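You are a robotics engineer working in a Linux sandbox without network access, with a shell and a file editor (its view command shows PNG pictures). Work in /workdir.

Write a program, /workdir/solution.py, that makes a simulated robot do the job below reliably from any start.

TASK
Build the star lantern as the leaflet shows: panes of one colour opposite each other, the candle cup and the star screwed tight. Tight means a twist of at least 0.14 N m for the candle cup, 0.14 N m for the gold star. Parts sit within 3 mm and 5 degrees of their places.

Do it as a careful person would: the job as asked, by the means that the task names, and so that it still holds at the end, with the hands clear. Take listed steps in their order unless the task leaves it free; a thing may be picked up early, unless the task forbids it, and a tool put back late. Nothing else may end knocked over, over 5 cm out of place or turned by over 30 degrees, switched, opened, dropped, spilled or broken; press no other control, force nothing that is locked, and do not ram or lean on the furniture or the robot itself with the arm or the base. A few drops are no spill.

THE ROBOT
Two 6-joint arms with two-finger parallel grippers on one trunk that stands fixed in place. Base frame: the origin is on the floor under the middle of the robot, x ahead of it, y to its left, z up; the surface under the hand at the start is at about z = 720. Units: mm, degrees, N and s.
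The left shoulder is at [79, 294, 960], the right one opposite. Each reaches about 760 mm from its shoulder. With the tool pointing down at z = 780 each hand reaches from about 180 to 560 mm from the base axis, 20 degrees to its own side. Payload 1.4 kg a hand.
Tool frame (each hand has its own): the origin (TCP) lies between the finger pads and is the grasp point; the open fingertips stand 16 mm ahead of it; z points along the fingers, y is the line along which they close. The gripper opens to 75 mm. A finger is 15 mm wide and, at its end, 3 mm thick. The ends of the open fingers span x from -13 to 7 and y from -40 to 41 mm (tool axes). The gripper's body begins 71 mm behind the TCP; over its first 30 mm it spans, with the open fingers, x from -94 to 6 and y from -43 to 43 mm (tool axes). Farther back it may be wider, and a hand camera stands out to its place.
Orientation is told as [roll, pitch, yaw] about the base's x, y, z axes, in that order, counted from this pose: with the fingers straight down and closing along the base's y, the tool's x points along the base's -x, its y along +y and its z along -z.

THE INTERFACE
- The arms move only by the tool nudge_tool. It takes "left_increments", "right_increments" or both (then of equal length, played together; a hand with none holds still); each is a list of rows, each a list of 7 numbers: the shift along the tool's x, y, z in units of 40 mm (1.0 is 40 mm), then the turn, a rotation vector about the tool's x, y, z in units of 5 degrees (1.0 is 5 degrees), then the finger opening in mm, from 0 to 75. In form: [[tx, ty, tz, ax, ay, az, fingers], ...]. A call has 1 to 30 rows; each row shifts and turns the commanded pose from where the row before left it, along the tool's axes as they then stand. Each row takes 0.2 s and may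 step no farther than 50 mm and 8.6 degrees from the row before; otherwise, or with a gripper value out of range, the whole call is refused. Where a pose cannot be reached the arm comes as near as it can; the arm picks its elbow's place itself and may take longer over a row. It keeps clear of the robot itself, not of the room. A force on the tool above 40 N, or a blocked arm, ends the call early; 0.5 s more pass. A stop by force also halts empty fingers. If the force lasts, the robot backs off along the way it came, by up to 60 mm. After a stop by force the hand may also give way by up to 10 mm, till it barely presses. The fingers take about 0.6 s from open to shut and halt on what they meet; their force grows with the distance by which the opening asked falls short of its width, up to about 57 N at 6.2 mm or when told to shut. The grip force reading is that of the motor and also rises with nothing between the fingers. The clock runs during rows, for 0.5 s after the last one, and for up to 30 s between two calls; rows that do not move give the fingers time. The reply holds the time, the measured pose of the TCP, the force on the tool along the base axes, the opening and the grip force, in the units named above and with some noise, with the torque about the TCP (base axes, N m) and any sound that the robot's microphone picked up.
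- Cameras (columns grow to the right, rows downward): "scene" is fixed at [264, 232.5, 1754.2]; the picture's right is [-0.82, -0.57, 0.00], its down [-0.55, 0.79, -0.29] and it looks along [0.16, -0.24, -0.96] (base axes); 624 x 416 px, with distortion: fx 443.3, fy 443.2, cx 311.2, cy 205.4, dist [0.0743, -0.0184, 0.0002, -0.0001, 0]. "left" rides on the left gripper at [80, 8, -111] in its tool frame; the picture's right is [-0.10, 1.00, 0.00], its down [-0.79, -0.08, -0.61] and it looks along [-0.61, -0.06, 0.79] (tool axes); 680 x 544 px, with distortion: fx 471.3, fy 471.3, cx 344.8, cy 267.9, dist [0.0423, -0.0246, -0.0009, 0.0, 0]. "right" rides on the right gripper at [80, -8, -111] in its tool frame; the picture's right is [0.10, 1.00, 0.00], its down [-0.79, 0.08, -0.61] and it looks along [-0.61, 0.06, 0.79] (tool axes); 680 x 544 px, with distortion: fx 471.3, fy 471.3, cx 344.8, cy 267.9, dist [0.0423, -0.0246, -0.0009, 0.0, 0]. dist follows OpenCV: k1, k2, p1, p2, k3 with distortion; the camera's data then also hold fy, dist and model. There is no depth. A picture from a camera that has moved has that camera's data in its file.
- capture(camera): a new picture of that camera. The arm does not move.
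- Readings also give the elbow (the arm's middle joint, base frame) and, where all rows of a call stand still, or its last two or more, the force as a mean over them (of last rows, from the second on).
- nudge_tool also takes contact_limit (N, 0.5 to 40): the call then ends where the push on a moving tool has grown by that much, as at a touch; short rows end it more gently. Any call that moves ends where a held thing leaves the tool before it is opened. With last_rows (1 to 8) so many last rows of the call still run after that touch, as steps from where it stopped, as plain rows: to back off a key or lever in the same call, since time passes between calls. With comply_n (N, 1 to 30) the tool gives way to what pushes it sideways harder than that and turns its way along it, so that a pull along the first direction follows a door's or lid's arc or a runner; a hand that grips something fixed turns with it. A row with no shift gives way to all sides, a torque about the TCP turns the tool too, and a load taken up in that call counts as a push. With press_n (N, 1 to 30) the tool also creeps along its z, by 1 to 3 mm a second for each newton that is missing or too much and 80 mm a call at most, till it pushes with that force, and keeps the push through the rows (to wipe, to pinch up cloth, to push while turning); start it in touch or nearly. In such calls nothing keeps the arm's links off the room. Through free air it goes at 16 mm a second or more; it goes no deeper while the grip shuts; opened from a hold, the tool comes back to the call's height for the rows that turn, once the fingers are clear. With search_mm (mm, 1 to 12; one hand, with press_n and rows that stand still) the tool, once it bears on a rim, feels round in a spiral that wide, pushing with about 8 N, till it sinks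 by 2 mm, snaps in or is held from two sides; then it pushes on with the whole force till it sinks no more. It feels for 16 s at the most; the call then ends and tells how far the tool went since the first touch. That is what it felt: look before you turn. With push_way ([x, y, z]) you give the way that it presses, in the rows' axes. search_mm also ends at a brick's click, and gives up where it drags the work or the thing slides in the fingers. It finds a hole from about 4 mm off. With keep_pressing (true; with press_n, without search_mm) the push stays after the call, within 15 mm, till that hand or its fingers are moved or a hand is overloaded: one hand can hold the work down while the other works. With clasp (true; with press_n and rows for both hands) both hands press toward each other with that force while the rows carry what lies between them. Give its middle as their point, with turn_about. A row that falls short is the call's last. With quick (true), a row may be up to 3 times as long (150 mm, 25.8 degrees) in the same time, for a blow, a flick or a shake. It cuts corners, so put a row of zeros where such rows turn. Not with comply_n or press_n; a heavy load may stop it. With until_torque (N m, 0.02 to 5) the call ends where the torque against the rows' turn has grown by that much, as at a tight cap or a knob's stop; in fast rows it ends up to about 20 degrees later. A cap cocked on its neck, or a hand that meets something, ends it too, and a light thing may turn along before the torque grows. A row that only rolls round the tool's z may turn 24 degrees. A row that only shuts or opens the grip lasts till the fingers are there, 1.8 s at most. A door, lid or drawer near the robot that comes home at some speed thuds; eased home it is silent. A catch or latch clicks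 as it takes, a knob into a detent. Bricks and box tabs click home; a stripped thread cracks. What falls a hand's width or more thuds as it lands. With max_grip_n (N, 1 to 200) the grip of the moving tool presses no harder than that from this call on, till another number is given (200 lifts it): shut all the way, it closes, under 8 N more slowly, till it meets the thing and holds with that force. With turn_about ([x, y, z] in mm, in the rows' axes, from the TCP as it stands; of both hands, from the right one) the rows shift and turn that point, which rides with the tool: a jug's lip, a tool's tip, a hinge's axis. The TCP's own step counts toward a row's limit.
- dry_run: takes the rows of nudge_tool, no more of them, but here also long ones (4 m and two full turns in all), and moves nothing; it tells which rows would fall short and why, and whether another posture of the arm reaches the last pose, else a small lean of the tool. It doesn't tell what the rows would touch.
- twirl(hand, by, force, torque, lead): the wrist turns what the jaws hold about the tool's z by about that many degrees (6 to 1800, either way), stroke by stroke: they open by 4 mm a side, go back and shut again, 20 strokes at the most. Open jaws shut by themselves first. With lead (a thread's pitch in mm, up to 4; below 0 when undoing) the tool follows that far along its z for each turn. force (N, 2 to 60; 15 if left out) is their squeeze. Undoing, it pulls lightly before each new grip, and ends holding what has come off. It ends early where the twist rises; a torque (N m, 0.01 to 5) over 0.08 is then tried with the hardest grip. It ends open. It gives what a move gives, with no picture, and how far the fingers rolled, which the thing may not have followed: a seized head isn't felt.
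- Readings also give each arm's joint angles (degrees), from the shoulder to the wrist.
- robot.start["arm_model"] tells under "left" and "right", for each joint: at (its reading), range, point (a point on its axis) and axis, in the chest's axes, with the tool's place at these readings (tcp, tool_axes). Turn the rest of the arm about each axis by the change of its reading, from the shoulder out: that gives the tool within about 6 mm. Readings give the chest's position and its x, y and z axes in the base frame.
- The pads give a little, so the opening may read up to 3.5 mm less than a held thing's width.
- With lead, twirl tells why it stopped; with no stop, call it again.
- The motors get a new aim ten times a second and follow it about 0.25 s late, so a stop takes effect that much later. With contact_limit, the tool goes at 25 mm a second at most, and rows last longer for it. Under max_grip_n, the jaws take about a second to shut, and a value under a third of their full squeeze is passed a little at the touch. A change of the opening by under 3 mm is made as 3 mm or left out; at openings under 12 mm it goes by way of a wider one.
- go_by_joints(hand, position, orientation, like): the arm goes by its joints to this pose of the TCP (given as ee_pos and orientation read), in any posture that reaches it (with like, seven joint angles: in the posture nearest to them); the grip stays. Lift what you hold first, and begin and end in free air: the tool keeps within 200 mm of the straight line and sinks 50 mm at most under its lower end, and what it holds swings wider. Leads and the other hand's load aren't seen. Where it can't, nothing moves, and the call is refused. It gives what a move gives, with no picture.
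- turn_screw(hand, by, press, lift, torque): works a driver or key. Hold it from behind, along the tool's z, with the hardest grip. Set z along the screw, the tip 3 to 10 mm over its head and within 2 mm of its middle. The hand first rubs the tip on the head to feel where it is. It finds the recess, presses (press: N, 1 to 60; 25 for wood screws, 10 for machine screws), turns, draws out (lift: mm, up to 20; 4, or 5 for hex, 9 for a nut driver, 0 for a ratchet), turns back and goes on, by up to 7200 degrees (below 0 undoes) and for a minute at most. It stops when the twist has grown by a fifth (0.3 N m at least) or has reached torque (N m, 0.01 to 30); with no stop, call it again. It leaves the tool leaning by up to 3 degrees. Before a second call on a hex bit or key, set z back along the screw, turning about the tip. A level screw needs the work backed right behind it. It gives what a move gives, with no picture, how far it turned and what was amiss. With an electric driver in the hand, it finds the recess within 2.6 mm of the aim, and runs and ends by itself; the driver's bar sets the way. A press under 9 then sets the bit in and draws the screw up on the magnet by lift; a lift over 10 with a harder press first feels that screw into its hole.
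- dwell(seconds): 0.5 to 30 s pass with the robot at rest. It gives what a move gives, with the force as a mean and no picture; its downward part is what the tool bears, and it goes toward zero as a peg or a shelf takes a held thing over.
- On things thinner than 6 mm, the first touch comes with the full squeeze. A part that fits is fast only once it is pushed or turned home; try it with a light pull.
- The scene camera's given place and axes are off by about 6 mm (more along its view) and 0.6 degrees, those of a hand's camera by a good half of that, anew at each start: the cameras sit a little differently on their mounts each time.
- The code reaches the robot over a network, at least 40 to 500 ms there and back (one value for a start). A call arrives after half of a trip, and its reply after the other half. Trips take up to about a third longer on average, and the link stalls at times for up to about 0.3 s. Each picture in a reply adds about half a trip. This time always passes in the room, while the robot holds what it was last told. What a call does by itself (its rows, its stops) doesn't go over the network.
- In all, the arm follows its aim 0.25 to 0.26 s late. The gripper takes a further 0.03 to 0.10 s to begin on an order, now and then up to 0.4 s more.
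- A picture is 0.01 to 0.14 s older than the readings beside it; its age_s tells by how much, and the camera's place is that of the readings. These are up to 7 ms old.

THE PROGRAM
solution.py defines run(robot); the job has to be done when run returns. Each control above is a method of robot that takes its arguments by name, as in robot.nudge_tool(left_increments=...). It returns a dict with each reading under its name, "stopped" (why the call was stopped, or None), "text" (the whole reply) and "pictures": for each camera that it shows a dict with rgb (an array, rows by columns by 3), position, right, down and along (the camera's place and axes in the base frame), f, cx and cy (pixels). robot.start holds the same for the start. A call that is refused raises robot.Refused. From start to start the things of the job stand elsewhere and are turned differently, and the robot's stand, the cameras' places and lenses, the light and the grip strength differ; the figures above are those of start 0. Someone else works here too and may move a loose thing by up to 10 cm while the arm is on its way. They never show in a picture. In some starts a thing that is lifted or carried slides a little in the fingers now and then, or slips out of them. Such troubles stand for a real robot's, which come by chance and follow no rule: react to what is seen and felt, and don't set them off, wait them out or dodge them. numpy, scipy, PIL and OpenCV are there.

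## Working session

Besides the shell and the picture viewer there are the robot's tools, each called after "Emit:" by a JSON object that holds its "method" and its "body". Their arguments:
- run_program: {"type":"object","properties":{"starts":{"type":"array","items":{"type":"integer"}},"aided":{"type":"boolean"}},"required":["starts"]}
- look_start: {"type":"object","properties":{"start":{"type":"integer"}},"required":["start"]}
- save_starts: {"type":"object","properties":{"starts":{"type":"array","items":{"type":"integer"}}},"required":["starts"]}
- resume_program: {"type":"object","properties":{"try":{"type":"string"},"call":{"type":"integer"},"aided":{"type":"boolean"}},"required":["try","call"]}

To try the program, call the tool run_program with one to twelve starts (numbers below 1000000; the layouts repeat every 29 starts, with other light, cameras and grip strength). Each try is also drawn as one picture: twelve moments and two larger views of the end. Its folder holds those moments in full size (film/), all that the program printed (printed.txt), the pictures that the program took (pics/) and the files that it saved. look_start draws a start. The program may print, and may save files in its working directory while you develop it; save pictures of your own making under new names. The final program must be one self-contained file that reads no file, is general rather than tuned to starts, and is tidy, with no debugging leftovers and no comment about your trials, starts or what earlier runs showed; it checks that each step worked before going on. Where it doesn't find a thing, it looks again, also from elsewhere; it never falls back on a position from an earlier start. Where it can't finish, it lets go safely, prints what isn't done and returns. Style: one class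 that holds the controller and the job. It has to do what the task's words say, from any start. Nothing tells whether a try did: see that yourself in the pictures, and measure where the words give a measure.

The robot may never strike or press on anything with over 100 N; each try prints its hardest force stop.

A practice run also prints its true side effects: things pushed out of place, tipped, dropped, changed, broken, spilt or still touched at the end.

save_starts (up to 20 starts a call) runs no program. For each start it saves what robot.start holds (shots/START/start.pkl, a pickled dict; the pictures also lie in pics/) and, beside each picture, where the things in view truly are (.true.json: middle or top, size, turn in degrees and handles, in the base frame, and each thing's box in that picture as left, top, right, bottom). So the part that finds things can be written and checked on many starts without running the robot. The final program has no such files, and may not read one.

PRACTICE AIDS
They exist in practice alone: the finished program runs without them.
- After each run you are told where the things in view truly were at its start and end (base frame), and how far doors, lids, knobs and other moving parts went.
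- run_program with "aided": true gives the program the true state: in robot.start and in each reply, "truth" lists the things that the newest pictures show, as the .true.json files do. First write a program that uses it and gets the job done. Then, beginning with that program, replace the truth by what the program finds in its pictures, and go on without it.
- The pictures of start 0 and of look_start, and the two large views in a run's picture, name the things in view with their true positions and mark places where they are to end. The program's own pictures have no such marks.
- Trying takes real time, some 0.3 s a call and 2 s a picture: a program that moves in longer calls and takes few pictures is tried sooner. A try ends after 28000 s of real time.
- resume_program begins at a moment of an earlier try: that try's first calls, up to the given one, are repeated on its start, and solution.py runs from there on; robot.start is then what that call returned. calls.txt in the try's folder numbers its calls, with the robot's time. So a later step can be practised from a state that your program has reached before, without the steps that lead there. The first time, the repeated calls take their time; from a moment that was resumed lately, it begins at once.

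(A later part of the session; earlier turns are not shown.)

```bash
cd /workdir; cat src/a_head.py src/a_const.py src/a_parts.py src/b0_init.py; cat t/j2.py
```

```text
"""Builds the star lantern with two soft arms, guided by edge models fitted to camera pictures.

Units are mm, degrees, N and s. Poses are 4x4 matrices. Every part has its origin at the middle of its foot.
"""
import itertools
from types import SimpleNamespace as Record

import cv2
import numpy as np
from numpy.lib.stride_tricks import sliding_window_view
from scipy.sparse.csgraph import dijkstra
from scipy.spatial import ConvexHull
from scipy.spatial.transform import Rotation

cv2.setNumThreads(1)

X, Y, Z = np.eye(3)
DOWN = np.diag([-1.0, 1.0, -1.0])
SQUARE = np.array([(1, 1), (-1, 1), (-1, -1), (1, -1)], float)


def unit(vectors):
    return vectors / np.maximum(np.linalg.norm(vectors, axis=-1, keepdims=True), 1e-9)


def rotation(vector):
    return cv2.Rodrigues(np.radians(np.asarray(vector, float)))[0]


def pose(position=(0, 0, 0), axes=np.eye(3)):
    matrix = np.eye(4)
    matrix[:3, :3], matrix[:3, 3] = axes, position
    return matrix


def spun(angle, axis=Z):
    return pose(axes=rotation(angle * np.asarray(axis, float)))


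def inverse(matrix):
    return np.linalg.inv(matrix)


def placed(matrix, points):
    return np.asarray(points, float) @ matrix[:3, :3].T + matrix[:3, 3]


def difference(new, old):
    """The shift and the turn, in base axes, that take one pose to another."""
    relative = new[:3, :3] @ old[:3, :3].T
    return np.r_[new[:3, 3] - old[:3, 3], np.degrees(cv2.Rodrigues(relative)[0].ravel())]


def moved(matrix, change):
    change = np.r_[change, np.zeros(6 - len(change))]
    return pose(matrix[:3, 3] + change[:3], rotation(change[3:]) @ matrix[:3, :3])


def lifted(matrix, height):
    return pose(height * Z) @ matrix


def held_at(position, yaw, tilt, side=0):
    """A tool pose: fingers down, tipped forward by tilt and then swung round by yaw."""
    return pose(position, rotation(yaw * Z) @ rotation(-tilt * Y) @ rotation(side * X) @ DOWN)


def ramp(values, low, high):
    return np.clip((values - low) / (high - low), 0, 1)


def spread(shift, turn):
    return np.diag(np.r_[np.ones(3) * shift, np.ones(3) * turn] ** 2)


def rectangle(x0, x1, y0, y1, z):
    return np.array([(x1, y1, z), (x0, y1, z), (x0, y0, z), (x1, y0, z)], float)


def square(half, z, x=0, y=0):
    return rectangle(x - half, x + half, y - half, y + half, z)


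def circle(radius, z, count=20):
    angles = np.arange(count) * 2 * np.pi / count
    return np.c_[radius * np.cos(angles), radius * np.sin(angles), np.full(count, z)]


def loop(corners):
    return list(zip(corners, np.roll(corners, -1, axis=0)))


def cage(bottom, top):
    return loop(bottom) + loop(top) + list(zip(bottom, top))


def block(x0, x1, y0, y1, z0, z1):
    return np.r_[rectangle(x0, x1, y0, y1, z0), rectangle(x0, x1, y0, y1, z1)]


def pillar(half, z0, z1, x=0, y=0):
    return np.r_[square(half, z0, x, y), square(half, z1, x, y)]


def drum(radius, z0, z1):
    return np.r_[circle(radius, z0, 10), circle(radius, z1, 10)]


def faces(corners):
    """Fourteen planes (normal, distance), some perhaps repeated, that bound the convex hull of some corners."""
    planes = ConvexHull(corners).equations * [1, 1, 1, -1]
    return np.resize(planes[np.unique(planes.round(2) + 0.0, axis=0, return_index=True)[1]], (14, 4))


def filling(corners):
    """The corners of a convex solid and a coarse grid of points in it."""
    ticks = [np.linspace(low, high, int((high - low) / 15) + 2) for low, high in zip(corners.min(0), corners.max(0))]
    grid, planes = np.stack(np.meshgrid(*ticks), -1).reshape(-1, 3), faces(corners)
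    return np.r_[corners, grid[(grid @ planes[:, :3].T - planes[:, 3]).max(1) < 0.5]]


def shape(edges=(), solids=(), rods=(), **more):
    """Edges and round walls (radius, foot, top) show in pictures; convex solids hide and obstruct."""
    boxes = [block(*np.c_[solid.min(0), solid.max(0)].ravel()) for solid in solids]
    cloud = np.concatenate([filling(solid) for solid in solids]) if 'colour' in more else None
    return Record(edges=np.array(edges, float).reshape(-1, 2, 3), rods=rods, boxes=np.reshape(boxes, (-1, 8, 3)),
                  planes=np.reshape([faces(solid) for solid in solids], (-1, 14, 4)), solids=solids, cloud=cloud, **more)


def solids_of(bodies):
    """The planes and bounding corners of some bodies' solids in the base frame, widened by each body's blur."""
    planes, boxes = [], []
    for body in bodies:
        normals = body.shape.planes[..., :3] @ body.pose[:3, :3].T
        distances = body.shape.planes[..., 3] + normals @ body.pose[:3, 3] + getattr(body, 'blur', 0)
        planes.append(np.dstack([normals, distances]))
        boxes.append(placed(body.pose, body.shape.boxes))
    return np.concatenate(planes), np.concatenate(boxes)


# The arm: each joint's plane of turning and its offset from the joint before, and the tool on the last one.
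HINGES = [(0, 1), (2, 0), (2, 0), (2, 0), (1, 2), (0, 1)]
LINKS = np.array([(0, 0, 0), (20, 0, 0), (0, 0, 264), (245, 0, 60), (0, 0, -74), (0, 0, 0)], float)
FLANGE = pose((-44, 0, -166.35), DOWN)
LOWEST, HIGHEST = np.array([-140, -80, -58, -175, -86, -115]), np.array([140, 112, 82, -5, 86, 115])
FRICTION, LOAD_FRICTION = np.array([0.52, 0.05, 0.5, 0.62, 0.72, 0.8]), np.array([0, 1.5, 0.55, 0.5, 0.6, 0])
BACKLASH = np.array([0.13, 0.02, 0.02, 0.02, 0.07, 0.04])
SAG = np.array([0, 0.2, 0.15, 0.07, 0.35, 0])
STIFFNESS = np.radians([80e3, 80e3, 80e3, 12e3, 12e3, 12e3])

# How far the true arm may be from its readings: stand, joint offsets, sag under load, play under load, free play.
ARM_DOUBT = np.array([11, 8, 3, 0.2, 0.2, 0.4, 0.8, 0.8, 1.0, 2.2, 2.2, 2.2, 0, 0.5, 0.5, 0.6, 0.5, 0.2,
                      0, 0, 0, 0.3, 0.4, 0.3, 0.15, 0.1, 0.1, 0.2, 0.3, 0.35])

# A finger's outline as its own camera sees it, with y counted from the finger's inner face.
FINGER_OUTLINE = np.array([(9.3, 24.1, -56.5), (8.6, 15.8, -34.5), (8.1, 7.6, -13.7), (8, 5.1, 0.7), (7.8, 3, 13.5),
                           (7.8, 0.2, 12.5), (-2.6, 0.2, 12.7), (-13.9, 0.3, 1.1), (-24.5, 0.8, -11.4),
                           (-41.9, 2.1, -30.7)])
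# Its cross sections: z, far edge x, thickness.
FINGER_SECTIONS = np.array([(14, -3, 3), (-14, -27, 8), (-35, -48, 16), (-60, -88, 26), (-70, -88, 27)], float)


def finger_shape(sign):
    cuts = [rectangle(far, 8.5, 0, sign * thickness, z) for z, far, thickness in FINGER_SECTIONS]
    return shape(solids=[np.r_[a, b] for a, b in zip(cuts, cuts[1:])])


def finger_balls():
    """Balls (x, y, z, radius) that fill a finger."""
    balls = []
    for z in (12.5, 7, 1, -6, -14, -23, -33, -45, -58):
        far, thickness = (np.interp(-z, -FINGER_SECTIONS[:, 0], FINGER_SECTIONS[:, n]) for n in (1, 2))
        radius = thickness / 2
        count = int((8.5 - far) / (thickness + 4)) + 2
        balls += [(x, radius, z, radius) for x in np.linspace(8.5 - radius, far + radius, count)]
    return np.array(balls)


FINGERS = {sign: finger_shape(sign) for sign in (-1, 1)}
FINGER_BALLS = finger_balls()
PALM = shape(solids=[block(-94, 10, -66, 66, -101, -62)])

# Solids and balls of the links, by the frame that they ride on: shoulder, elbow, wrist pitch, tool.
LINK_SHAPES = {
    0: shape(solids=[block(-45, 45, -42, 42, -40, 310)]),
    1: shape(solids=[block(-20, 275, -32, 32, 25, 95)]),
    2: shape(solids=[block(-32, 70, -34, 34, -40, 32), block(30, 102, -30, 30, -104, -40)]),
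    4: shape(solids=[block(-94, 10, -45, 45, -101, -61), drum(30, -196, -101) + (-44, 0, 0),
                     block(-20, 100, -10, 10, -132, -118), block(72, 106, -24, 24, -140, -104)]),
}
LINK_BALLS = {
    1: np.array([(x, 0, 60, 46) for x in range(0, 241, 40)], float),
    2: np.array([(0, 0, 0, 48), (40, 0, -20, 42), (55, 0, -74, 39), (80, 0, -74, 39)], float),
    4: np.array([(x, y, -83, 20) for x in (-76, -53, -31, -9) for y in (-27, 0, 27)]
                + [(-44, 0, z, 32) for z in (-115, -140, -166)] + [(x, 0, -125, 10) for x in (0, 20, 40, 60)]
                + [(88, y, -121, 22) for y in (-6, 6)], float),
}

STAND_OFF = 45
SPARE = 16


def board_shape():
    """The board with its racks, holders and corner brackets. Its origin lies under the middle of the base."""
    racks = [block(-148, -112, 176, 404, 0, 13.7), block(-175, -65, -400.3, -209.3, 0, 19.9)]
    edges = loop(rectangle(-214.8, 124.8, -419.8, 419.8, 0))
    edges += [edge for rack in racks for edge in cage(rack[:4], rack[4:])]
    edges += [edge for radius in (12.5, 18.1) for edge in loop(circle(radius, 7) + (-159.8, -139.8, 0))]
    solids = racks + [drum(18, 0, 7) + (-160, -140, 0), pillar(2.5, 0, 6, -80, -140), block(-215, 125, -420, 420, -9, 0)]
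    for signs in SQUARE:
        corners = np.array([(66, 36), (75.7, 36), (75.7, 75.7), (36, 75.7), (36, 66)]) * signs
        top = np.c_[corners, np.full(5, 7.7)]
        edges += loop(top)[:4] + loop(top * (1, 1, 0))[:4]
        solids += [block(top[2, 0], end[0], top[2, 1], end[1], 0, 8) for end in top[::4]]
    return shape(edges, solids)


def plate_edges(hole):
    holes = [edge for corner in 50 * SQUARE for z in (0.3, 17.7) for edge in loop(square(hole, z, *corner))]
    return cage(square(64.9, 0.3), square(64.9, 17.7)) + holes


def post_shape():
    """A post with tenons at both ends and grooves in its -x and +y faces."""
    edges = cage(square(9.9, 14), square(9.9, 142)) + cage(square(5, 1), square(5, 155))
    for side in (-2.05, 2.05):
        edges += [((-9.9, side, 14), (-9.9, side, 142)), ((side, 9.9, 14), (side, 9.9, 142))]
    return shape(edges, [pillar(9.9, 14, 142), pillar(5, 0.5, 155.5)], colour='post', middle=78)


def star_shape():
    angles, radii = np.arange(10) * np.pi / 5, np.tile([22, 9.5], 5)
    rim, hubs = np.c_[radii * np.sin(angles), 0 * angles, 33 + radii * np.cos(angles)], [(0, 5, 33), (0, -5, 33)]
    edges = loop(rim) + loop(circle(12.9, 1.2)) + loop(circle(12.9, 14.8))
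    edges += [(corner, hub) for corner in rim[::2] for hub in hubs]
    points = [np.r_[rim[[n - 1, n, n + 1]], hubs] for n in range(0, 10, 2)]
    return shape(edges, [drum(13, 0.5, 15.5)] + points, [(12.9, 1.2, 14.8)], colour='brass', middle=22)


def pane_shape():
    corners = block(-44, 44, -1.45, 1.45, 0, 127)
    return shape(cage(corners[:4], corners[4:]), [corners], colour='glass', middle=63.5)


SHAPES = {
    'board': board_shape(),
    'base': shape(plate_edges(5.5) + loop(circle(3, 27, 8)), [pillar(64.9, 0, 17.7), drum(3, 17, 27)], [(3, 18, 27)],
                  colour='wood', middle=9),
    'cup': shape(loop(circle(16, 0.2)) + loop(circle(16, 29.8)) + loop(circle(13, 29.8)), [drum(16, 0, 29.8)],
                 [(16, 0, 30)], colour='brass', middle=15),
    'candle': shape(loop(circle(11, 0)) + loop(circle(11, 68.5)), [drum(11, 0, 68.5), drum(7, 68, 72), drum(1, 72, 80)],
                    [(11, 0, 68.5)], colour='wax', middle=36),
    'post': post_shape(),
    'pane': pane_shape(),
    'frame': shape(plate_edges(5.8) + cage(square(35.2, 0.3), square(35.2, 17.7)),
                   [placed(spun(90 * n), block(35.2, 64.9, -64.9, 64.9, 0.3, 17.7)) for n in range(4)],
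                   colour='wood', middle=9),
    'roof': shape(cage(square(72.4, 12), square(14.9, 47)) + cage(square(14.9, 47), square(14.9, 69))[4:]
                  + loop(circle(3, 77.5, 8)),
                  [np.r_[square(72.4, 10), square(72.4, 12), square(14.9, 47)], pillar(14.9, 47, 69),
                   pillar(34, 0, 10), drum(3, 69, 77.5)], [(3, 69, 77.5)], colour='tin', middle=30),
    'star': star_shape(),
}

# Room to keep out of, in the board's frame: the table, the leaflet behind the board and what lies beside it.
SURROUNDINGS = shape(solids=[block(-900, 600, -1200, 1200, -200, -9), block(-20, 500, -800, -445, -9, 135),
                             np.r_[rectangle(138, 600, -330, 330, -9), rectangle(215, 600, -330, 330, 300)]])

POST_RACK = [(-130, 200 + 60 * n, 0) for n in range(4)]
PANE_RACK = [(-120, -227 - 52 * n, 0) for n in range(4)]


def handling(kind, width, spots, yaws, tilts, turns, best_tilt, backs=(0,), lift=30, gap=5, hover=22, **more):
    """The grips on a part (tool poses in its frame), how handy each is, and the turns that leave the part alike."""
    planes = solids_of([Record(shape=PALM, pose=np.eye(4), blur=3)] + [
        Record(shape=form, pose=pose(sign * (width / 2 + 1.5) * Y)) for sign, form in FINGERS.items()])[0]
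    grips, merits = [], []
    for spot, yaw, tilt, back in itertools.product(spots, yaws, tilts, backs):
        grip = held_at(spot, yaw, tilt) @ pose(-back * Z)
        points = placed(inverse(grip), SHAPES[kind].cloud)
        if (planes[..., :3] @ points.T - planes[..., 3:]).max(1).min() > 0:
            grips.append(grip)
            merits.append(-abs(tilt - best_tilt) / 150 - 0.05 * spots.index(spot) - 0.03 * back)
    return Record(width=width, grips=np.array(grips), merits=np.array(merits), turns=np.array(turns), lift=lift, gap=gap,
                  hover=hover, **more)


def all_round(count):
    return [spun(360 * n / count) for n in range(count)]


def heights(*values):
    return [(0, 0, value) for value in values]


# The lift clears a part's rack, the entry is how far above its seat a part first meets the lantern, and the
# slack (shifts and turns in its own axes) is how far it may be off there. The part is brought to the hover and
# lined up at the gap, both counted from there. The stances are the ways in which it comes to rest: its tip,
# its roll and the height of its middle.
HANDLING = {
    'cup': handling('cup', 32, heights(21, 25), [0], range(-40, 131, 5), all_round(24), 35, weight=0.4, entry=9,
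                    slack=(0.5, 0.5, 2.5, 1.2, 1.2, 30), stances=[(0, 0, 15)]),
    'candle': handling('candle', 22, heights(52, 58), [0], range(-40, 91, 10), all_round(24), 35, (0, 6), weight=0.25,
                       entry=16, slack=(0.8, 0.8, 2.5, 2, 2, 30), stances=[(0, 0, 36)]),
    'post': handling('post', 20, heights(112, 128, 95), range(0, 360, 90), range(-90, 91, 10),
                     [np.eye(4), pose(156 * Z) @ spun(180, unit(Y - X))], 35, (0, 8), weight=0.3, lift=34, entry=14,
                     slack=(0.65, 0.65, 2.5, 1.2, 1.2, 1.5), stances=[(90, 0, 10), (90, 180, 10)]),
    'pane': handling('pane', 3, [(x, 0, z) for z in (112, 119) for x in (0, 15, -15)], [0], range(-90, 96, 5), all_round(2),
                     60, weight=0.5, lift=40, entry=128, gap=19, hover=28, slack=(0.8, 0.45, 2.5, 1.2, 0.8, 0.4), stances=[]),
    'frame': handling('frame', 30, [(x, y, z) for z in (17, 20) for x in (0, 10, -10) for y in (50, -50)], [0],
                      range(-40, 61, 10), all_round(4), 30, weight=1.0, entry=14, gap=6,
                      slack=(0.65, 0.65, 2.5, 0.8, 0.8, 0.5), stances=[(0, 0, 9)]),
    'roof': handling('roof', 30, heights(62, 66), [0], range(-50, 91, 10), all_round(4), 35, weight=0.8, entry=10, gap=6,
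                     slack=(0.6, 0.6, 2.5, 1, 1, 0.8), stances=[(0, 0, 30)]),
    'star': handling('star', 26, heights(12, 17, 6), (0, 60, 75, 90, 105, 120), range(-140, 151, 10), all_round(2), 80, (0, 5, 9),
                     weight=0.3, entry=9, slack=(0.5, 0.5, 2.5, 1.2, 1.2, 30), stances=[(0, 0, 22), (105, 0, 9.8)]),
}

# Where each part belongs in the base's frame. Posts and panes are given by the turn about the base's middle.
SEATS = {'cup': pose(18 * Z), 'candle': pose(32 * Z), 'post': pose((50, -50, 4)), 'pane': pose((0, 50, 18)),
         'frame': pose(146 * Z), 'roof': pose(154 * Z), 'star': pose(223 * Z)}

# The parts that are screwed on: the heights and tilts of the grips that may turn them, and the push that steadies them.
TURNING_SQUEEZE, TIGHT = 28, 0.22
THREADED = {'cup': Record(grips=[(23, 35), (23, 45), (24, 53), (23, 20)], push=2), 'star': Record(grips=[(12.5, 80), (13, 88)], push=4)}


class Setback(Exception):
    """A step has gone wrong and has to be begun again."""


class LanternBuilder:
    """Drives the robot through the steps of the leaflet."""

    def __init__(self, robot):
        self.robot = robot
        self.random = np.random.default_rng(0)
        self.arms = [self.arm_of('left', 1), self.arm_of('right', -1)]
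        self.things, self.greys, self.unrest = [], {}, 0
        self.board = self.base = self.scene_pose = None
        self.read(robot.start)

    def arm_of(self, name, side):
        points = np.array(self.robot.start['arm_model'][name]['point']) + self.robot.start['chest position']
        return Record(name=name, side=side, foot=np.r_[points[0, :2], points[1, 2]], joints=np.zeros(6), aimed=None,
                      home=np.array([38.0 * side, -12, 14, -28, 0, 0]), opening=75, squeeze=15, held=None, grasp=None,
                      grasp_doubt=None, soon=[], stop=None, adrift=False,
                      errors=np.zeros(30), doubt=np.diag(ARM_DOUBT ** 2), mount=None, mount_score=-1, lens=None,
                      wear=np.ones(6), bias=np.zeros(6), kick=np.tile([1.4, 1.15, 1.15, 1.1, 1.2, 1.15], (2, 1)))

    def add(self, kind, where=None):
        part = Record(kind=kind, shape=SHAPES[kind], colour=getattr(SHAPES[kind], 'colour', None), pose=where, guess=where,
                      spread=spread(1, 1), firm=where is not None, seat=None, riders=[], carrier=None)
        self.things.append(part)
        return part
def run(robot):
    n=int(os.getcwd().split('start')[-1]);L=begin(robot);L.weigh=1;L.survey();L.log([p.colour for p in L.panes])
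    if n in (3,5,6): L.job(3,11)
    else: L.job(3,15,skip=(7,8,9,10))
```

```bash
cd /workdir; cat src/b_kin.py src/b_arm.py src/b_plan.py
```

```text
    # ---------------------------------------------------------------- kinematics
    # Joint angles are counted alike for both arms: azimuth, three pitches, wrist yaw and wrist roll.

    @staticmethod
    def links(arm, joints):
        """The frames at shoulder, elbow, wrist pitch, wrist centre and tool, for any number of postures."""
        angles = np.radians(joints)
        frames, here = [], pose(arm.foot)
        for angle, (a, b), offset in zip(np.moveaxis(angles, -1, 0), HINGES, LINKS):
            step = np.tile(np.eye(4), np.shape(angle) + (1, 1))
            step[..., a, a] = step[..., b, b] = np.cos(angle)
            step[..., b, a], step[..., a, b], step[..., :3, 3] = np.sin(angle), -np.sin(angle), offset
            here = here @ step
            frames.append(here)
        return np.array(frames[1:5] + [here @ FLANGE])

    def forward(self, arm, joints):
        return self.links(arm, joints)[-1]

    @staticmethod
    def backward(arm, tools):
        """The joint angles of tool poses; NaN where they are out of reach."""
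        wrist = tools @ inverse(FLANGE)
        x, y, z = np.moveaxis(wrist[..., :3, 3] - arm.foot, -1, 0)
        azimuth = np.arctan2(y, x)
        cos, sin = np.cos(azimuth)[..., None], np.sin(azimuth)[..., None]
        out, side = cos * wrist[..., 0, :3] + sin * wrist[..., 1, :3], cos * wrist[..., 1, :3] - sin * wrist[..., 0, :3]
        pitch = np.arctan2(out[..., 2], wrist[..., 2, 2])
        out, up = np.hypot(x, y) - LINKS[1][0] - LINKS[4][2] * np.sin(pitch), z - LINKS[4][2] * np.cos(pitch)
        upper, fore = LINKS[2][2], np.linalg.norm(LINKS[3])
        bend = (out ** 2 + up ** 2 - upper ** 2 - fore ** 2) / (2 * upper * fore)
        bend = np.arccos(np.where(np.abs(bend) < 1, bend, np.nan))
        shoulder = np.arctan2(out, up) - np.arctan2(fore * np.sin(bend), upper + fore * np.cos(bend))
        elbow = bend - np.arctan2(LINKS[3][0], LINKS[3][2])
        wrist_pitch = (pitch - shoulder - elbow + 1.5 * np.pi) % (2 * np.pi) - 1.5 * np.pi
        return np.degrees(np.stack([azimuth, shoulder, elbow, wrist_pitch, -np.arcsin(np.clip(side[..., 2], -1, 1)),
                                    np.arctan2(side[..., 0], side[..., 1])], -1))

    def jacobian(self, arm, joints, point):
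        """How a point that rides on the tool shifts and turns per degree of each joint."""
        shoulder, elbow, pitch, centre, tool = self.links(arm, joints)
        axes = np.array([Z, shoulder[:3, 1], elbow[:3, 1], pitch[:3, 1], centre[:3, 0], centre[:3, 2]])
        origins = np.array([arm.foot, shoulder[:3, 3], elbow[:3, 3], pitch[:3, 3], centre[:3, 3], centre[:3, 3]])
        return np.c_[np.radians(np.cross(axes, point - origins)), axes].T

    # ---------------------------------------------------------------- where the arms truly are

    def loads(self, arm, joints):
        """The hand's weight on each joint, scaled to about one."""
        frames = self.links(arm, joints)
        middle = frames[4] @ (-35, 0, -110, 1)
        levers = [np.cross(frames[n, ..., :3, axis], (middle - frames[n, ..., 3])[..., :3])[..., 2] / -scale
                  for n, axis, scale in ((0, 1, 450), (1, 1, 300), (2, 1, 120), (3, 0, 70), (3, 2, 12))]
        return np.stack([0 * levers[0]] + levers, -1)

    def skew(self, arm, joints):
        """By how much the joints truly stand off their readings, as far as the pictures have shown."""
        load = self.loads(arm, joints)
        _, offset, sag, play, free = arm.errors.reshape(5, 6)
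        return offset + sag * load + play * np.tanh(5 * load) + free

    @staticmethod
    def stand(arm):
        return moved(pose(arm.foot), arm.errors[:6]) @ pose(-arm.foot)

    def true_links(self, arm, joints=None):
        joints = arm.joints if joints is None else joints
        return self.stand(arm) @ self.links(arm, joints + self.skew(arm, joints))

    def tool(self, arm, joints=None):
        return self.true_links(arm, joints)[-1]

    def reach(self, arm, tools):
        """The joint readings at which the true tool has these poses; NaN where it cannot."""
        true = self.backward(arm, inverse(self.stand(arm)) @ tools)
        joints, near = true.copy(), ((true > LOWEST - 8) & (true < HIGHEST + 8)).all(-1)
        joints[near] -= self.skew(arm, true[near] - self.skew(arm, true[near]))
        return np.where(((joints > LOWEST) & (joints < HIGHEST)).all(-1, keepdims=True), joints, np.nan)

    def error_map(self, arm, point):
        """How each of the arm's errors shifts and turns a point that rides on the tool."""
        jacobian, load = self.jacobian(arm, arm.joints, point), self.loads(arm, arm.joints)
        stand = np.eye(6)
        stand[:3, 3:] = np.radians(np.cross(np.eye(3), point - arm.foot)).T
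        return np.c_[stand, jacobian, jacobian * load, jacobian * np.tanh(5 * load), jacobian]

    def learn(self, arm, view):
        """Takes a hand camera's fitted pose into the estimate of its arm's errors."""
        gain = arm.doubt @ self.error_map(arm, view.guess[:3, 3]).T @ np.linalg.inv(view.spread)
        arm.errors = arm.errors + gain @ difference(view.pose, view.guess)
        kept = np.linalg.inv(np.linalg.inv(view.spread) + np.linalg.inv(9 * view.doubt))
        arm.doubt = arm.doubt - gain @ (view.spread - kept) @ gain.T
        self.carry_along(arm)

    def carry_along(self, arm):
        if arm.held:
            arm.held.pose = self.tool(arm) @ arm.grasp

    def read(self, reply):
        """Takes over the readings of a reply. The tool's pose refines the coarser joint readings."""
        self.reply = reply
        for arm in self.arms:
            read = np.array(reply[arm.name + '_joint angles'])[[0, 1, 3, 4, 5, 6]]
            joints = (read - (0, 0, 90, 90, 90, 0)) * (-arm.side, 1, 1, 1, arm.side, arm.side)
            axes = Rotation.from_euler('xyz', reply[arm.name + '_orientation'], degrees=True).as_matrix() @ DOWN
            tool, scale = pose(reply[arm.name + '_ee_pos'], axes), np.array([3, 3, 3, 1, 1, 1.0])
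            jacobian = self.jacobian(arm, joints, tool[:3, 3]) / scale[:, None]
            miss = difference(tool, self.forward(arm, joints)) / scale
            joints = joints + np.linalg.solve(jacobian.T @ jacobian + np.eye(6), jacobian.T @ miss)
            joints = np.clip(arm.joints, joints - BACKLASH, joints + BACKLASH)
            fade = np.r_[np.ones(24), np.exp(-np.abs(joints - arm.joints) / 8)]
            arm.errors = arm.errors * fade
            arm.doubt = arm.doubt * np.outer(fade, fade) + np.diag((1 - fade ** 2) * ARM_DOUBT ** 2)
            arm.joints, arm.width = joints, reply[arm.name + '_gripper_width']
            self.carry_along(arm)

    # ---------------------------------------------------------------- moving against joint friction

    def band(self, arm, joints):
        """How far each joint's aim has to lie off the middle of its friction band to keep it moving."""
        return arm.wear * (FRICTION + LOAD_FRICTION * np.abs(self.loads(arm, joints)))

    def resting(self, arm, joints):
        """The aim that keeps joints in the middle of their friction band, under the weight of the hand and its part."""
        aim = joints - SAG * self.loads(arm, joints) - arm.bias
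        if arm.held:
            middle = placed(self.forward(arm, joints) @ arm.grasp, arm.held.shape.middle * Z)
            aim = aim + self.lean(arm, joints, HANDLING[arm.held.kind].weight * Z, middle)
        return aim

    def anchor(self, arm):
        """Gives the arm an absolute aim where it stands, as the sum of many steps does not stay true."""
        for rise in (0, 2):
            arm.aimed = np.clip(self.resting(arm, arm.joints) - (0, rise, 0, 0, 0, 0), LOWEST, HIGHEST)
            tool = self.forward(arm, arm.aimed)
            angles = Rotation.from_matrix(tool[:3, :3] @ DOWN).as_euler('xyz', degrees=True)
            try:
                self.read(self.robot.go_by_joints(hand=arm.name, position=tool[:3, 3].tolist(), orientation=angles.tolist()))
                arm.adrift = False
                return
            except self.robot.Refused:
                continue
        arm.aimed, arm.adrift = arm.joints, True

    def play(self, arm, aims, **options):
        """Sends joint aims, one a row. Tells whether they all ran."""
        rows = []
        for aim in aims:
            for count in range(1, 9):
                tools = self.forward(arm, np.linspace(arm.aimed, aim, count + 1))
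                steps = np.array([difference(step, np.eye(4)) for step in inverse(tools[:-1]) @ tools[1:]])
                if (np.linalg.norm(steps.reshape(-1, 2, 3), axis=2) < (49, 8.4)).all():
                    break
            rows += [[*(step[:3] / 40).tolist(), *(step[3:] / 5).tolist(), float(arm.opening)] for step in steps]
            arm.aimed = aim
        for chunk in np.array_split(rows, -(-len(rows) // 30)):
            self.read(self.robot.nudge_tool(**{arm.name + '_increments': chunk.tolist()}, max_grip_n=arm.squeeze, **options))
            if self.reply['stopped']:
                arm.stop = self.reply['stopped']
                self.anchor(arm)
                return False
        return True

    def lean(self, arm, joints, force, point):
        """How far the aims must lie beyond the joints for a point on the tool to bear on something with a force."""
        return np.degrees(self.jacobian(arm, joints, point)[:3].T @ force) / STIFFNESS

    def follow(self, arm, path, speed=1.0, learn=True, push=None, **options):
        """Runs along a joint path, with each joint's aim ahead of it by its friction, or keeping up a push."""
        path = np.array(path)
        tools, turns = self.forward(arm, path), np.diff(path, axis=0)
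        lengths = np.maximum(np.linalg.norm(np.diff(tools[:, :3, 3], axis=0), axis=1) / 28, np.abs(turns).max(1) / 5)
        marks = np.r_[0, np.cumsum(lengths + 1e-6)]
        share = np.linspace(0, 1, int(1.4 * marks[-1] / speed) + 3)
        share = marks[-1] * share ** 2 * (3 - 2 * share)
        postures = np.array([np.interp(share, marks, column) for column in path.T]).T
        ways, steps = np.zeros(6), np.diff(postures, axis=0)
        aims = []
        for posture, step in zip(postures[1:], steps):
            ways = np.where(np.abs(step) > 0.15 / len(steps), np.sign(step), ways)
            lean = self.lean(arm, posture, *push) if push else 0
            aims.append(self.resting(arm, posture) + ways * self.band(arm, posture) + lean)
        done = self.play(arm, aims + [aims[-1], aims[-1] if push else self.resting(arm, path[-1])], **options)
        if done and learn:
            short = (path[-1] - arm.joints) * ways * (np.abs(steps[-3:].sum(0)) > 0.4) / self.band(arm, path[-1])
            arm.wear = np.clip(arm.wear + np.clip(0.15 * short, -0.05, 0.05), 0.6, 1.6)
        return done

    def trim(self, arm, goal, point, weights, tries=10):
        """Taps single joints with short pulses until the weighted miss of a point on the tool is below one."""
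        choices = np.array(list(itertools.product((0, 1), repeat=6)), float)[1:]
        jacobian = weights @ self.jacobian(arm, goal, point)
        effect, band = (jacobian ** 2).sum(0), self.band(arm, goal)
        for attempt in range(tries):
            miss = jacobian @ (goal - arm.joints)
            if miss @ miss < 1 + 0.2 * max(attempt - 3, 0):
                return True
            used = jacobian * choices[:, None]
            normal = used.transpose(0, 2, 1) @ used + np.diag(0.1 * effect + 1e-3)
            steps = np.linalg.solve(normal, (miss @ used)[..., None])[..., 0]
            scatter = choices * band * 0.1 + 0.3 * np.abs(steps)
            step = steps[(((miss - steps @ jacobian.T) ** 2).sum(1) + scatter ** 2 @ effect).argmin()]
            ways, before = np.sign(step), arm.joints
            side = (ways > 0).astype(int), np.arange(6)
            pulse = self.resting(arm, before) + ways * arm.kick[side] * band + 1.2 * step
            if not self.play(arm, [pulse, pulse, self.resting(arm, before + step)]):
                return False
            gone = (arm.joints - before) * ways
            change = 0.5 * (np.abs(step) - gone) / band + 0.07 * (gone < 0.04)
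            arm.kick[side] += np.abs(ways) * np.clip(change, -0.25, 0.25)
            arm.kick = np.clip(arm.kick, 0.5, 2.2)
            strayed = (gone <= 0) & (np.abs(arm.joints - before) > 0.25)
            arm.bias = np.clip(arm.bias + strayed * np.sign(arm.joints - before) * 0.5 * band, -2 * band, 2 * band)
        return np.linalg.norm(jacobian @ (goal - arm.joints)) < 1

    def relax(self, arm):
        """Lets the arm rest where it stands, without pushing."""
        self.play(arm, [self.resting(arm, arm.joints)] * 2)

    def fingers(self, arm, opening, squeeze=None):
        """Sets the opening, or shuts the fingers with a given force."""
        arm.opening, arm.squeeze = min(opening, 75), squeeze or arm.squeeze
        self.play(arm, [arm.aimed] * (3 if opening == 0 else 1))

    # ---------------------------------------------------------------- keeping clear

    def arm_bodies(self, arm, blur, joints=None, opening=None):
        frames = self.true_links(arm, joints)
        half = (arm.width if opening is None else opening) / 2
        return ([Record(shape=form, pose=frames[n], blur=blur) for n, form in LINK_SHAPES.items()]
                + [Record(shape=form, pose=frames[4] @ pose(sign * half * Y), blur=blur / 2)
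                   for sign, form in FINGERS.items()])

    def other(self, arm):
        return self.arms[arm is self.arms[0]]

    def obstacles(self, arm, ignore=(), partner=True):
        """The solids that an arm has to avoid."""
        skipped = [id(body) for body in (arm.held, *ignore)]
        bodies = [body for body in self.things if id(body) not in skipped and body.pose is not None]
        if self.board:
            bodies.append(Record(shape=SURROUNDINGS, pose=self.board.pose))
        other = self.other(arm)
        postures = [other.joints, *other.soon] if partner else []
        return bodies + [body for posture in postures for body in self.arm_bodies(other, 12, posture)]

    @staticmethod
    def room(points, radii, bodies):
        """For each row of balls, the least distance to the bodies' solids, up to 30."""
        planes, boxes = solids_of(bodies)
        grown = np.concatenate([np.full(len(body.shape.boxes), getattr(body, 'blur', 0)) for body in bodies])[:, None]
        low, high = (boxes.min(1) - grown).astype(np.float32), (boxes.max(1) + grown).astype(np.float32)
        near = (low < points.max((0, 1)) + 70).all(1) & (high > points.min((0, 1)) - 70).all(1)
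        planes, low, high, rough = planes[near], low[near], high[near], points.astype(np.float32)
        apart = sum(np.maximum(np.maximum(low[:, n] - rough[..., n, None], rough[..., n, None] - high[:, n]), 0) ** 2
                    for n in range(3))
        row, ball, solid = np.nonzero(apart < ((radii + 30) ** 2)[:, None])
        beyond = (np.einsum('nkd,nd->nk', planes[solid, :, :3], points[row, ball]) - planes[solid, :, 3]).max(1, initial=-99)
        boxed = np.sqrt(apart[row, ball, solid])
        least = np.full(len(points), 30.0)
        np.minimum.at(least, row, np.where(boxed > 0, np.maximum(beyond, boxed), beyond) - radii[ball])
        return least

    def clearance(self, arm, postures, bodies, opening=None, load=None):
        """How far the arm, with its load (points in the tool's frame), stays from the bodies in each posture."""
        finger = FINGER_BALLS + (0, (arm.width if opening is None else opening) / 2, 0, 0)
        groups = [*LINK_BALLS.items(), (4, finger), (4, finger * (1, -1, 1, 1))]
        if load is not None:
            groups.append((4, np.c_[load, np.zeros(len(load))]))
        radii, least = np.concatenate([balls[:, 3] for _, balls in groups]), []
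        for chunk in np.array_split(postures, len(postures) // 40 + 1):
            frames = self.true_links(arm, chunk)
            points = np.concatenate([balls[:, :3] @ frames[n, :, :3, :3].transpose(0, 2, 1) + frames[n, :, None, :3, 3]
                                     for n, balls in groups], 1)
            trunk = (np.hypot(points[..., 0], np.maximum(np.abs(points[..., 1]) - 330, 0)) - radii - 150
                     + np.maximum(points[..., 2] - radii - 1020, 0))
            least.append(np.minimum(self.room(points, radii, bodies), trunk.min(1)))
        return np.concatenate(least)

    @staticmethod
    def load_of(arm):
        return placed(arm.grasp, arm.held.shape.cloud) if arm.held else None

    def route(self, arm, goal, margin=16):
        """A joint path to a posture that keeps clear of everything, or None."""
        bodies, load = self.obstacles(arm), self.load_of(arm)
        ends = np.array([arm.joints, goal])
        at_ends, weights = self.clearance(arm, ends, bodies, load=load), np.array([9, 9, 7, 4, 3, 2])

        def free(postures):
            away = np.linalg.norm((postures[:, None] - ends) * weights, axis=2)
            needed = np.minimum(margin, (at_ends - 1.5 + 0.15 * away).min(1))
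            fine = self.clearance(arm, postures, bodies, load=load) >= needed
            if arm.held:
                fine &= self.over_table(self.tool(arm, postures)[:, :3, 3]) | (away.min(1) < 80)
            return fine

        nodes, known = ends, {}
        for scatter in (0, 0.15, 0.5, 1, 1.5, 2):
            if scatter:
                share = np.clip(self.random.uniform(-0.5, 1.5, (30, 1)), 0, 1)
                raised = self.random.uniform(2, 30, (30, 1)) * (0, -1, 0.25, 0.6, 0, 0)
                extra = ends[0] + share * (ends[1] - ends[0]) + raised
                extra = np.clip(extra + scatter * self.random.normal(0, (8, 6, 10, 12, 12, 12), (30, 6)), LOWEST, HIGHEST)
                nodes = np.r_[nodes, extra[free(extra)]]
            costs = np.linalg.norm((nodes[:, None] - nodes) * weights, axis=2) + 40
            for _ in range(25):
                for pair, fine in known.items():
                    costs[pair] = costs[pair[::-1]] = costs[pair] * fine
                before, chain = dijkstra(costs, indices=1, return_predecessors=True)[1], [0]
                while before[chain[-1]] >= 0:
                    chain.append(before[chain[-1]])
                if len(chain) == 1:
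                    break
                for a, b in zip(chain, chain[1:]):
                    if (a, b) not in known:
                        known[a, b] = free(np.linspace(nodes[a], nodes[b], int(costs[a, b] / 18) + 1)).all()
                    if not known[a, b]:
                        break
                else:
                    return nodes[chain]
        return None

    def over_table(self, points):
        local = placed(inverse(self.board.pose), points)
        return (local[..., 0] > -262) & (np.abs(local[..., 1]) < 470)

    def travel(self, arm, goal, path=None):
        """Takes the arm to a posture through free air. If the other arm is in the way, that one gives way."""
        other = self.other(arm)
        if np.isnan(goal).any():
            raise Setback(f'a goal of the {arm.name} arm is out of reach')
        if self.clearance(arm, goal[None], self.arm_bodies(other, 12), load=self.load_of(arm))[0] < 15:
            self.travel(other, other.home)
        for _ in range(3):
            self.anchor(arm)
            path = self.route(arm, goal) if path is None else path
            if path is None and not other.held and np.abs(other.joints - other.home).max() > 5:
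                self.travel(other, other.home)
                path = self.route(arm, goal)
            path = self.route(arm, goal, margin=7) if path is None else path
            if path is None:
                raise Setback(f'no free way for the {arm.name} arm')
            done = self.follow(arm, np.concatenate([np.linspace(a, b, 8) for a, b in zip(path, path[1:])]))
            self.check_hold(arm)
            if done and not arm.adrift and np.abs(arm.joints - goal).max() < 3:
                return
            path = None
        raise Setback(f'the {arm.name} arm does not get to its goal')

    @staticmethod
    def leeway(postures):
        """How many degrees the joints have to their limits; negative out of reach."""
        return np.nan_to_num(np.minimum(postures - LOWEST, HIGHEST - postures).min(-1), nan=-1)

    def straight(self, arm, start, end, count=8):
        """The postures along a straight move of the tool; NaN where it leaves the reach."""
        change = difference(end, start)
        return self.reach(arm, np.array([moved(start, share * change) for share in np.linspace(0, 1, count)]))

    def slide(self, arm, goal, speed=0.4, push=None):
        """Moves the tool straight to a pose, as far as it can reach."""
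        path = self.straight(arm, self.tool(arm), goal, 12)
        path = [arm.joints, *path[1:][np.isfinite(path[1:]).all(1)]]
        done = len(path) > 1 and self.follow(arm, path, speed, False, push)
        self.check_hold(arm)
        return done
```

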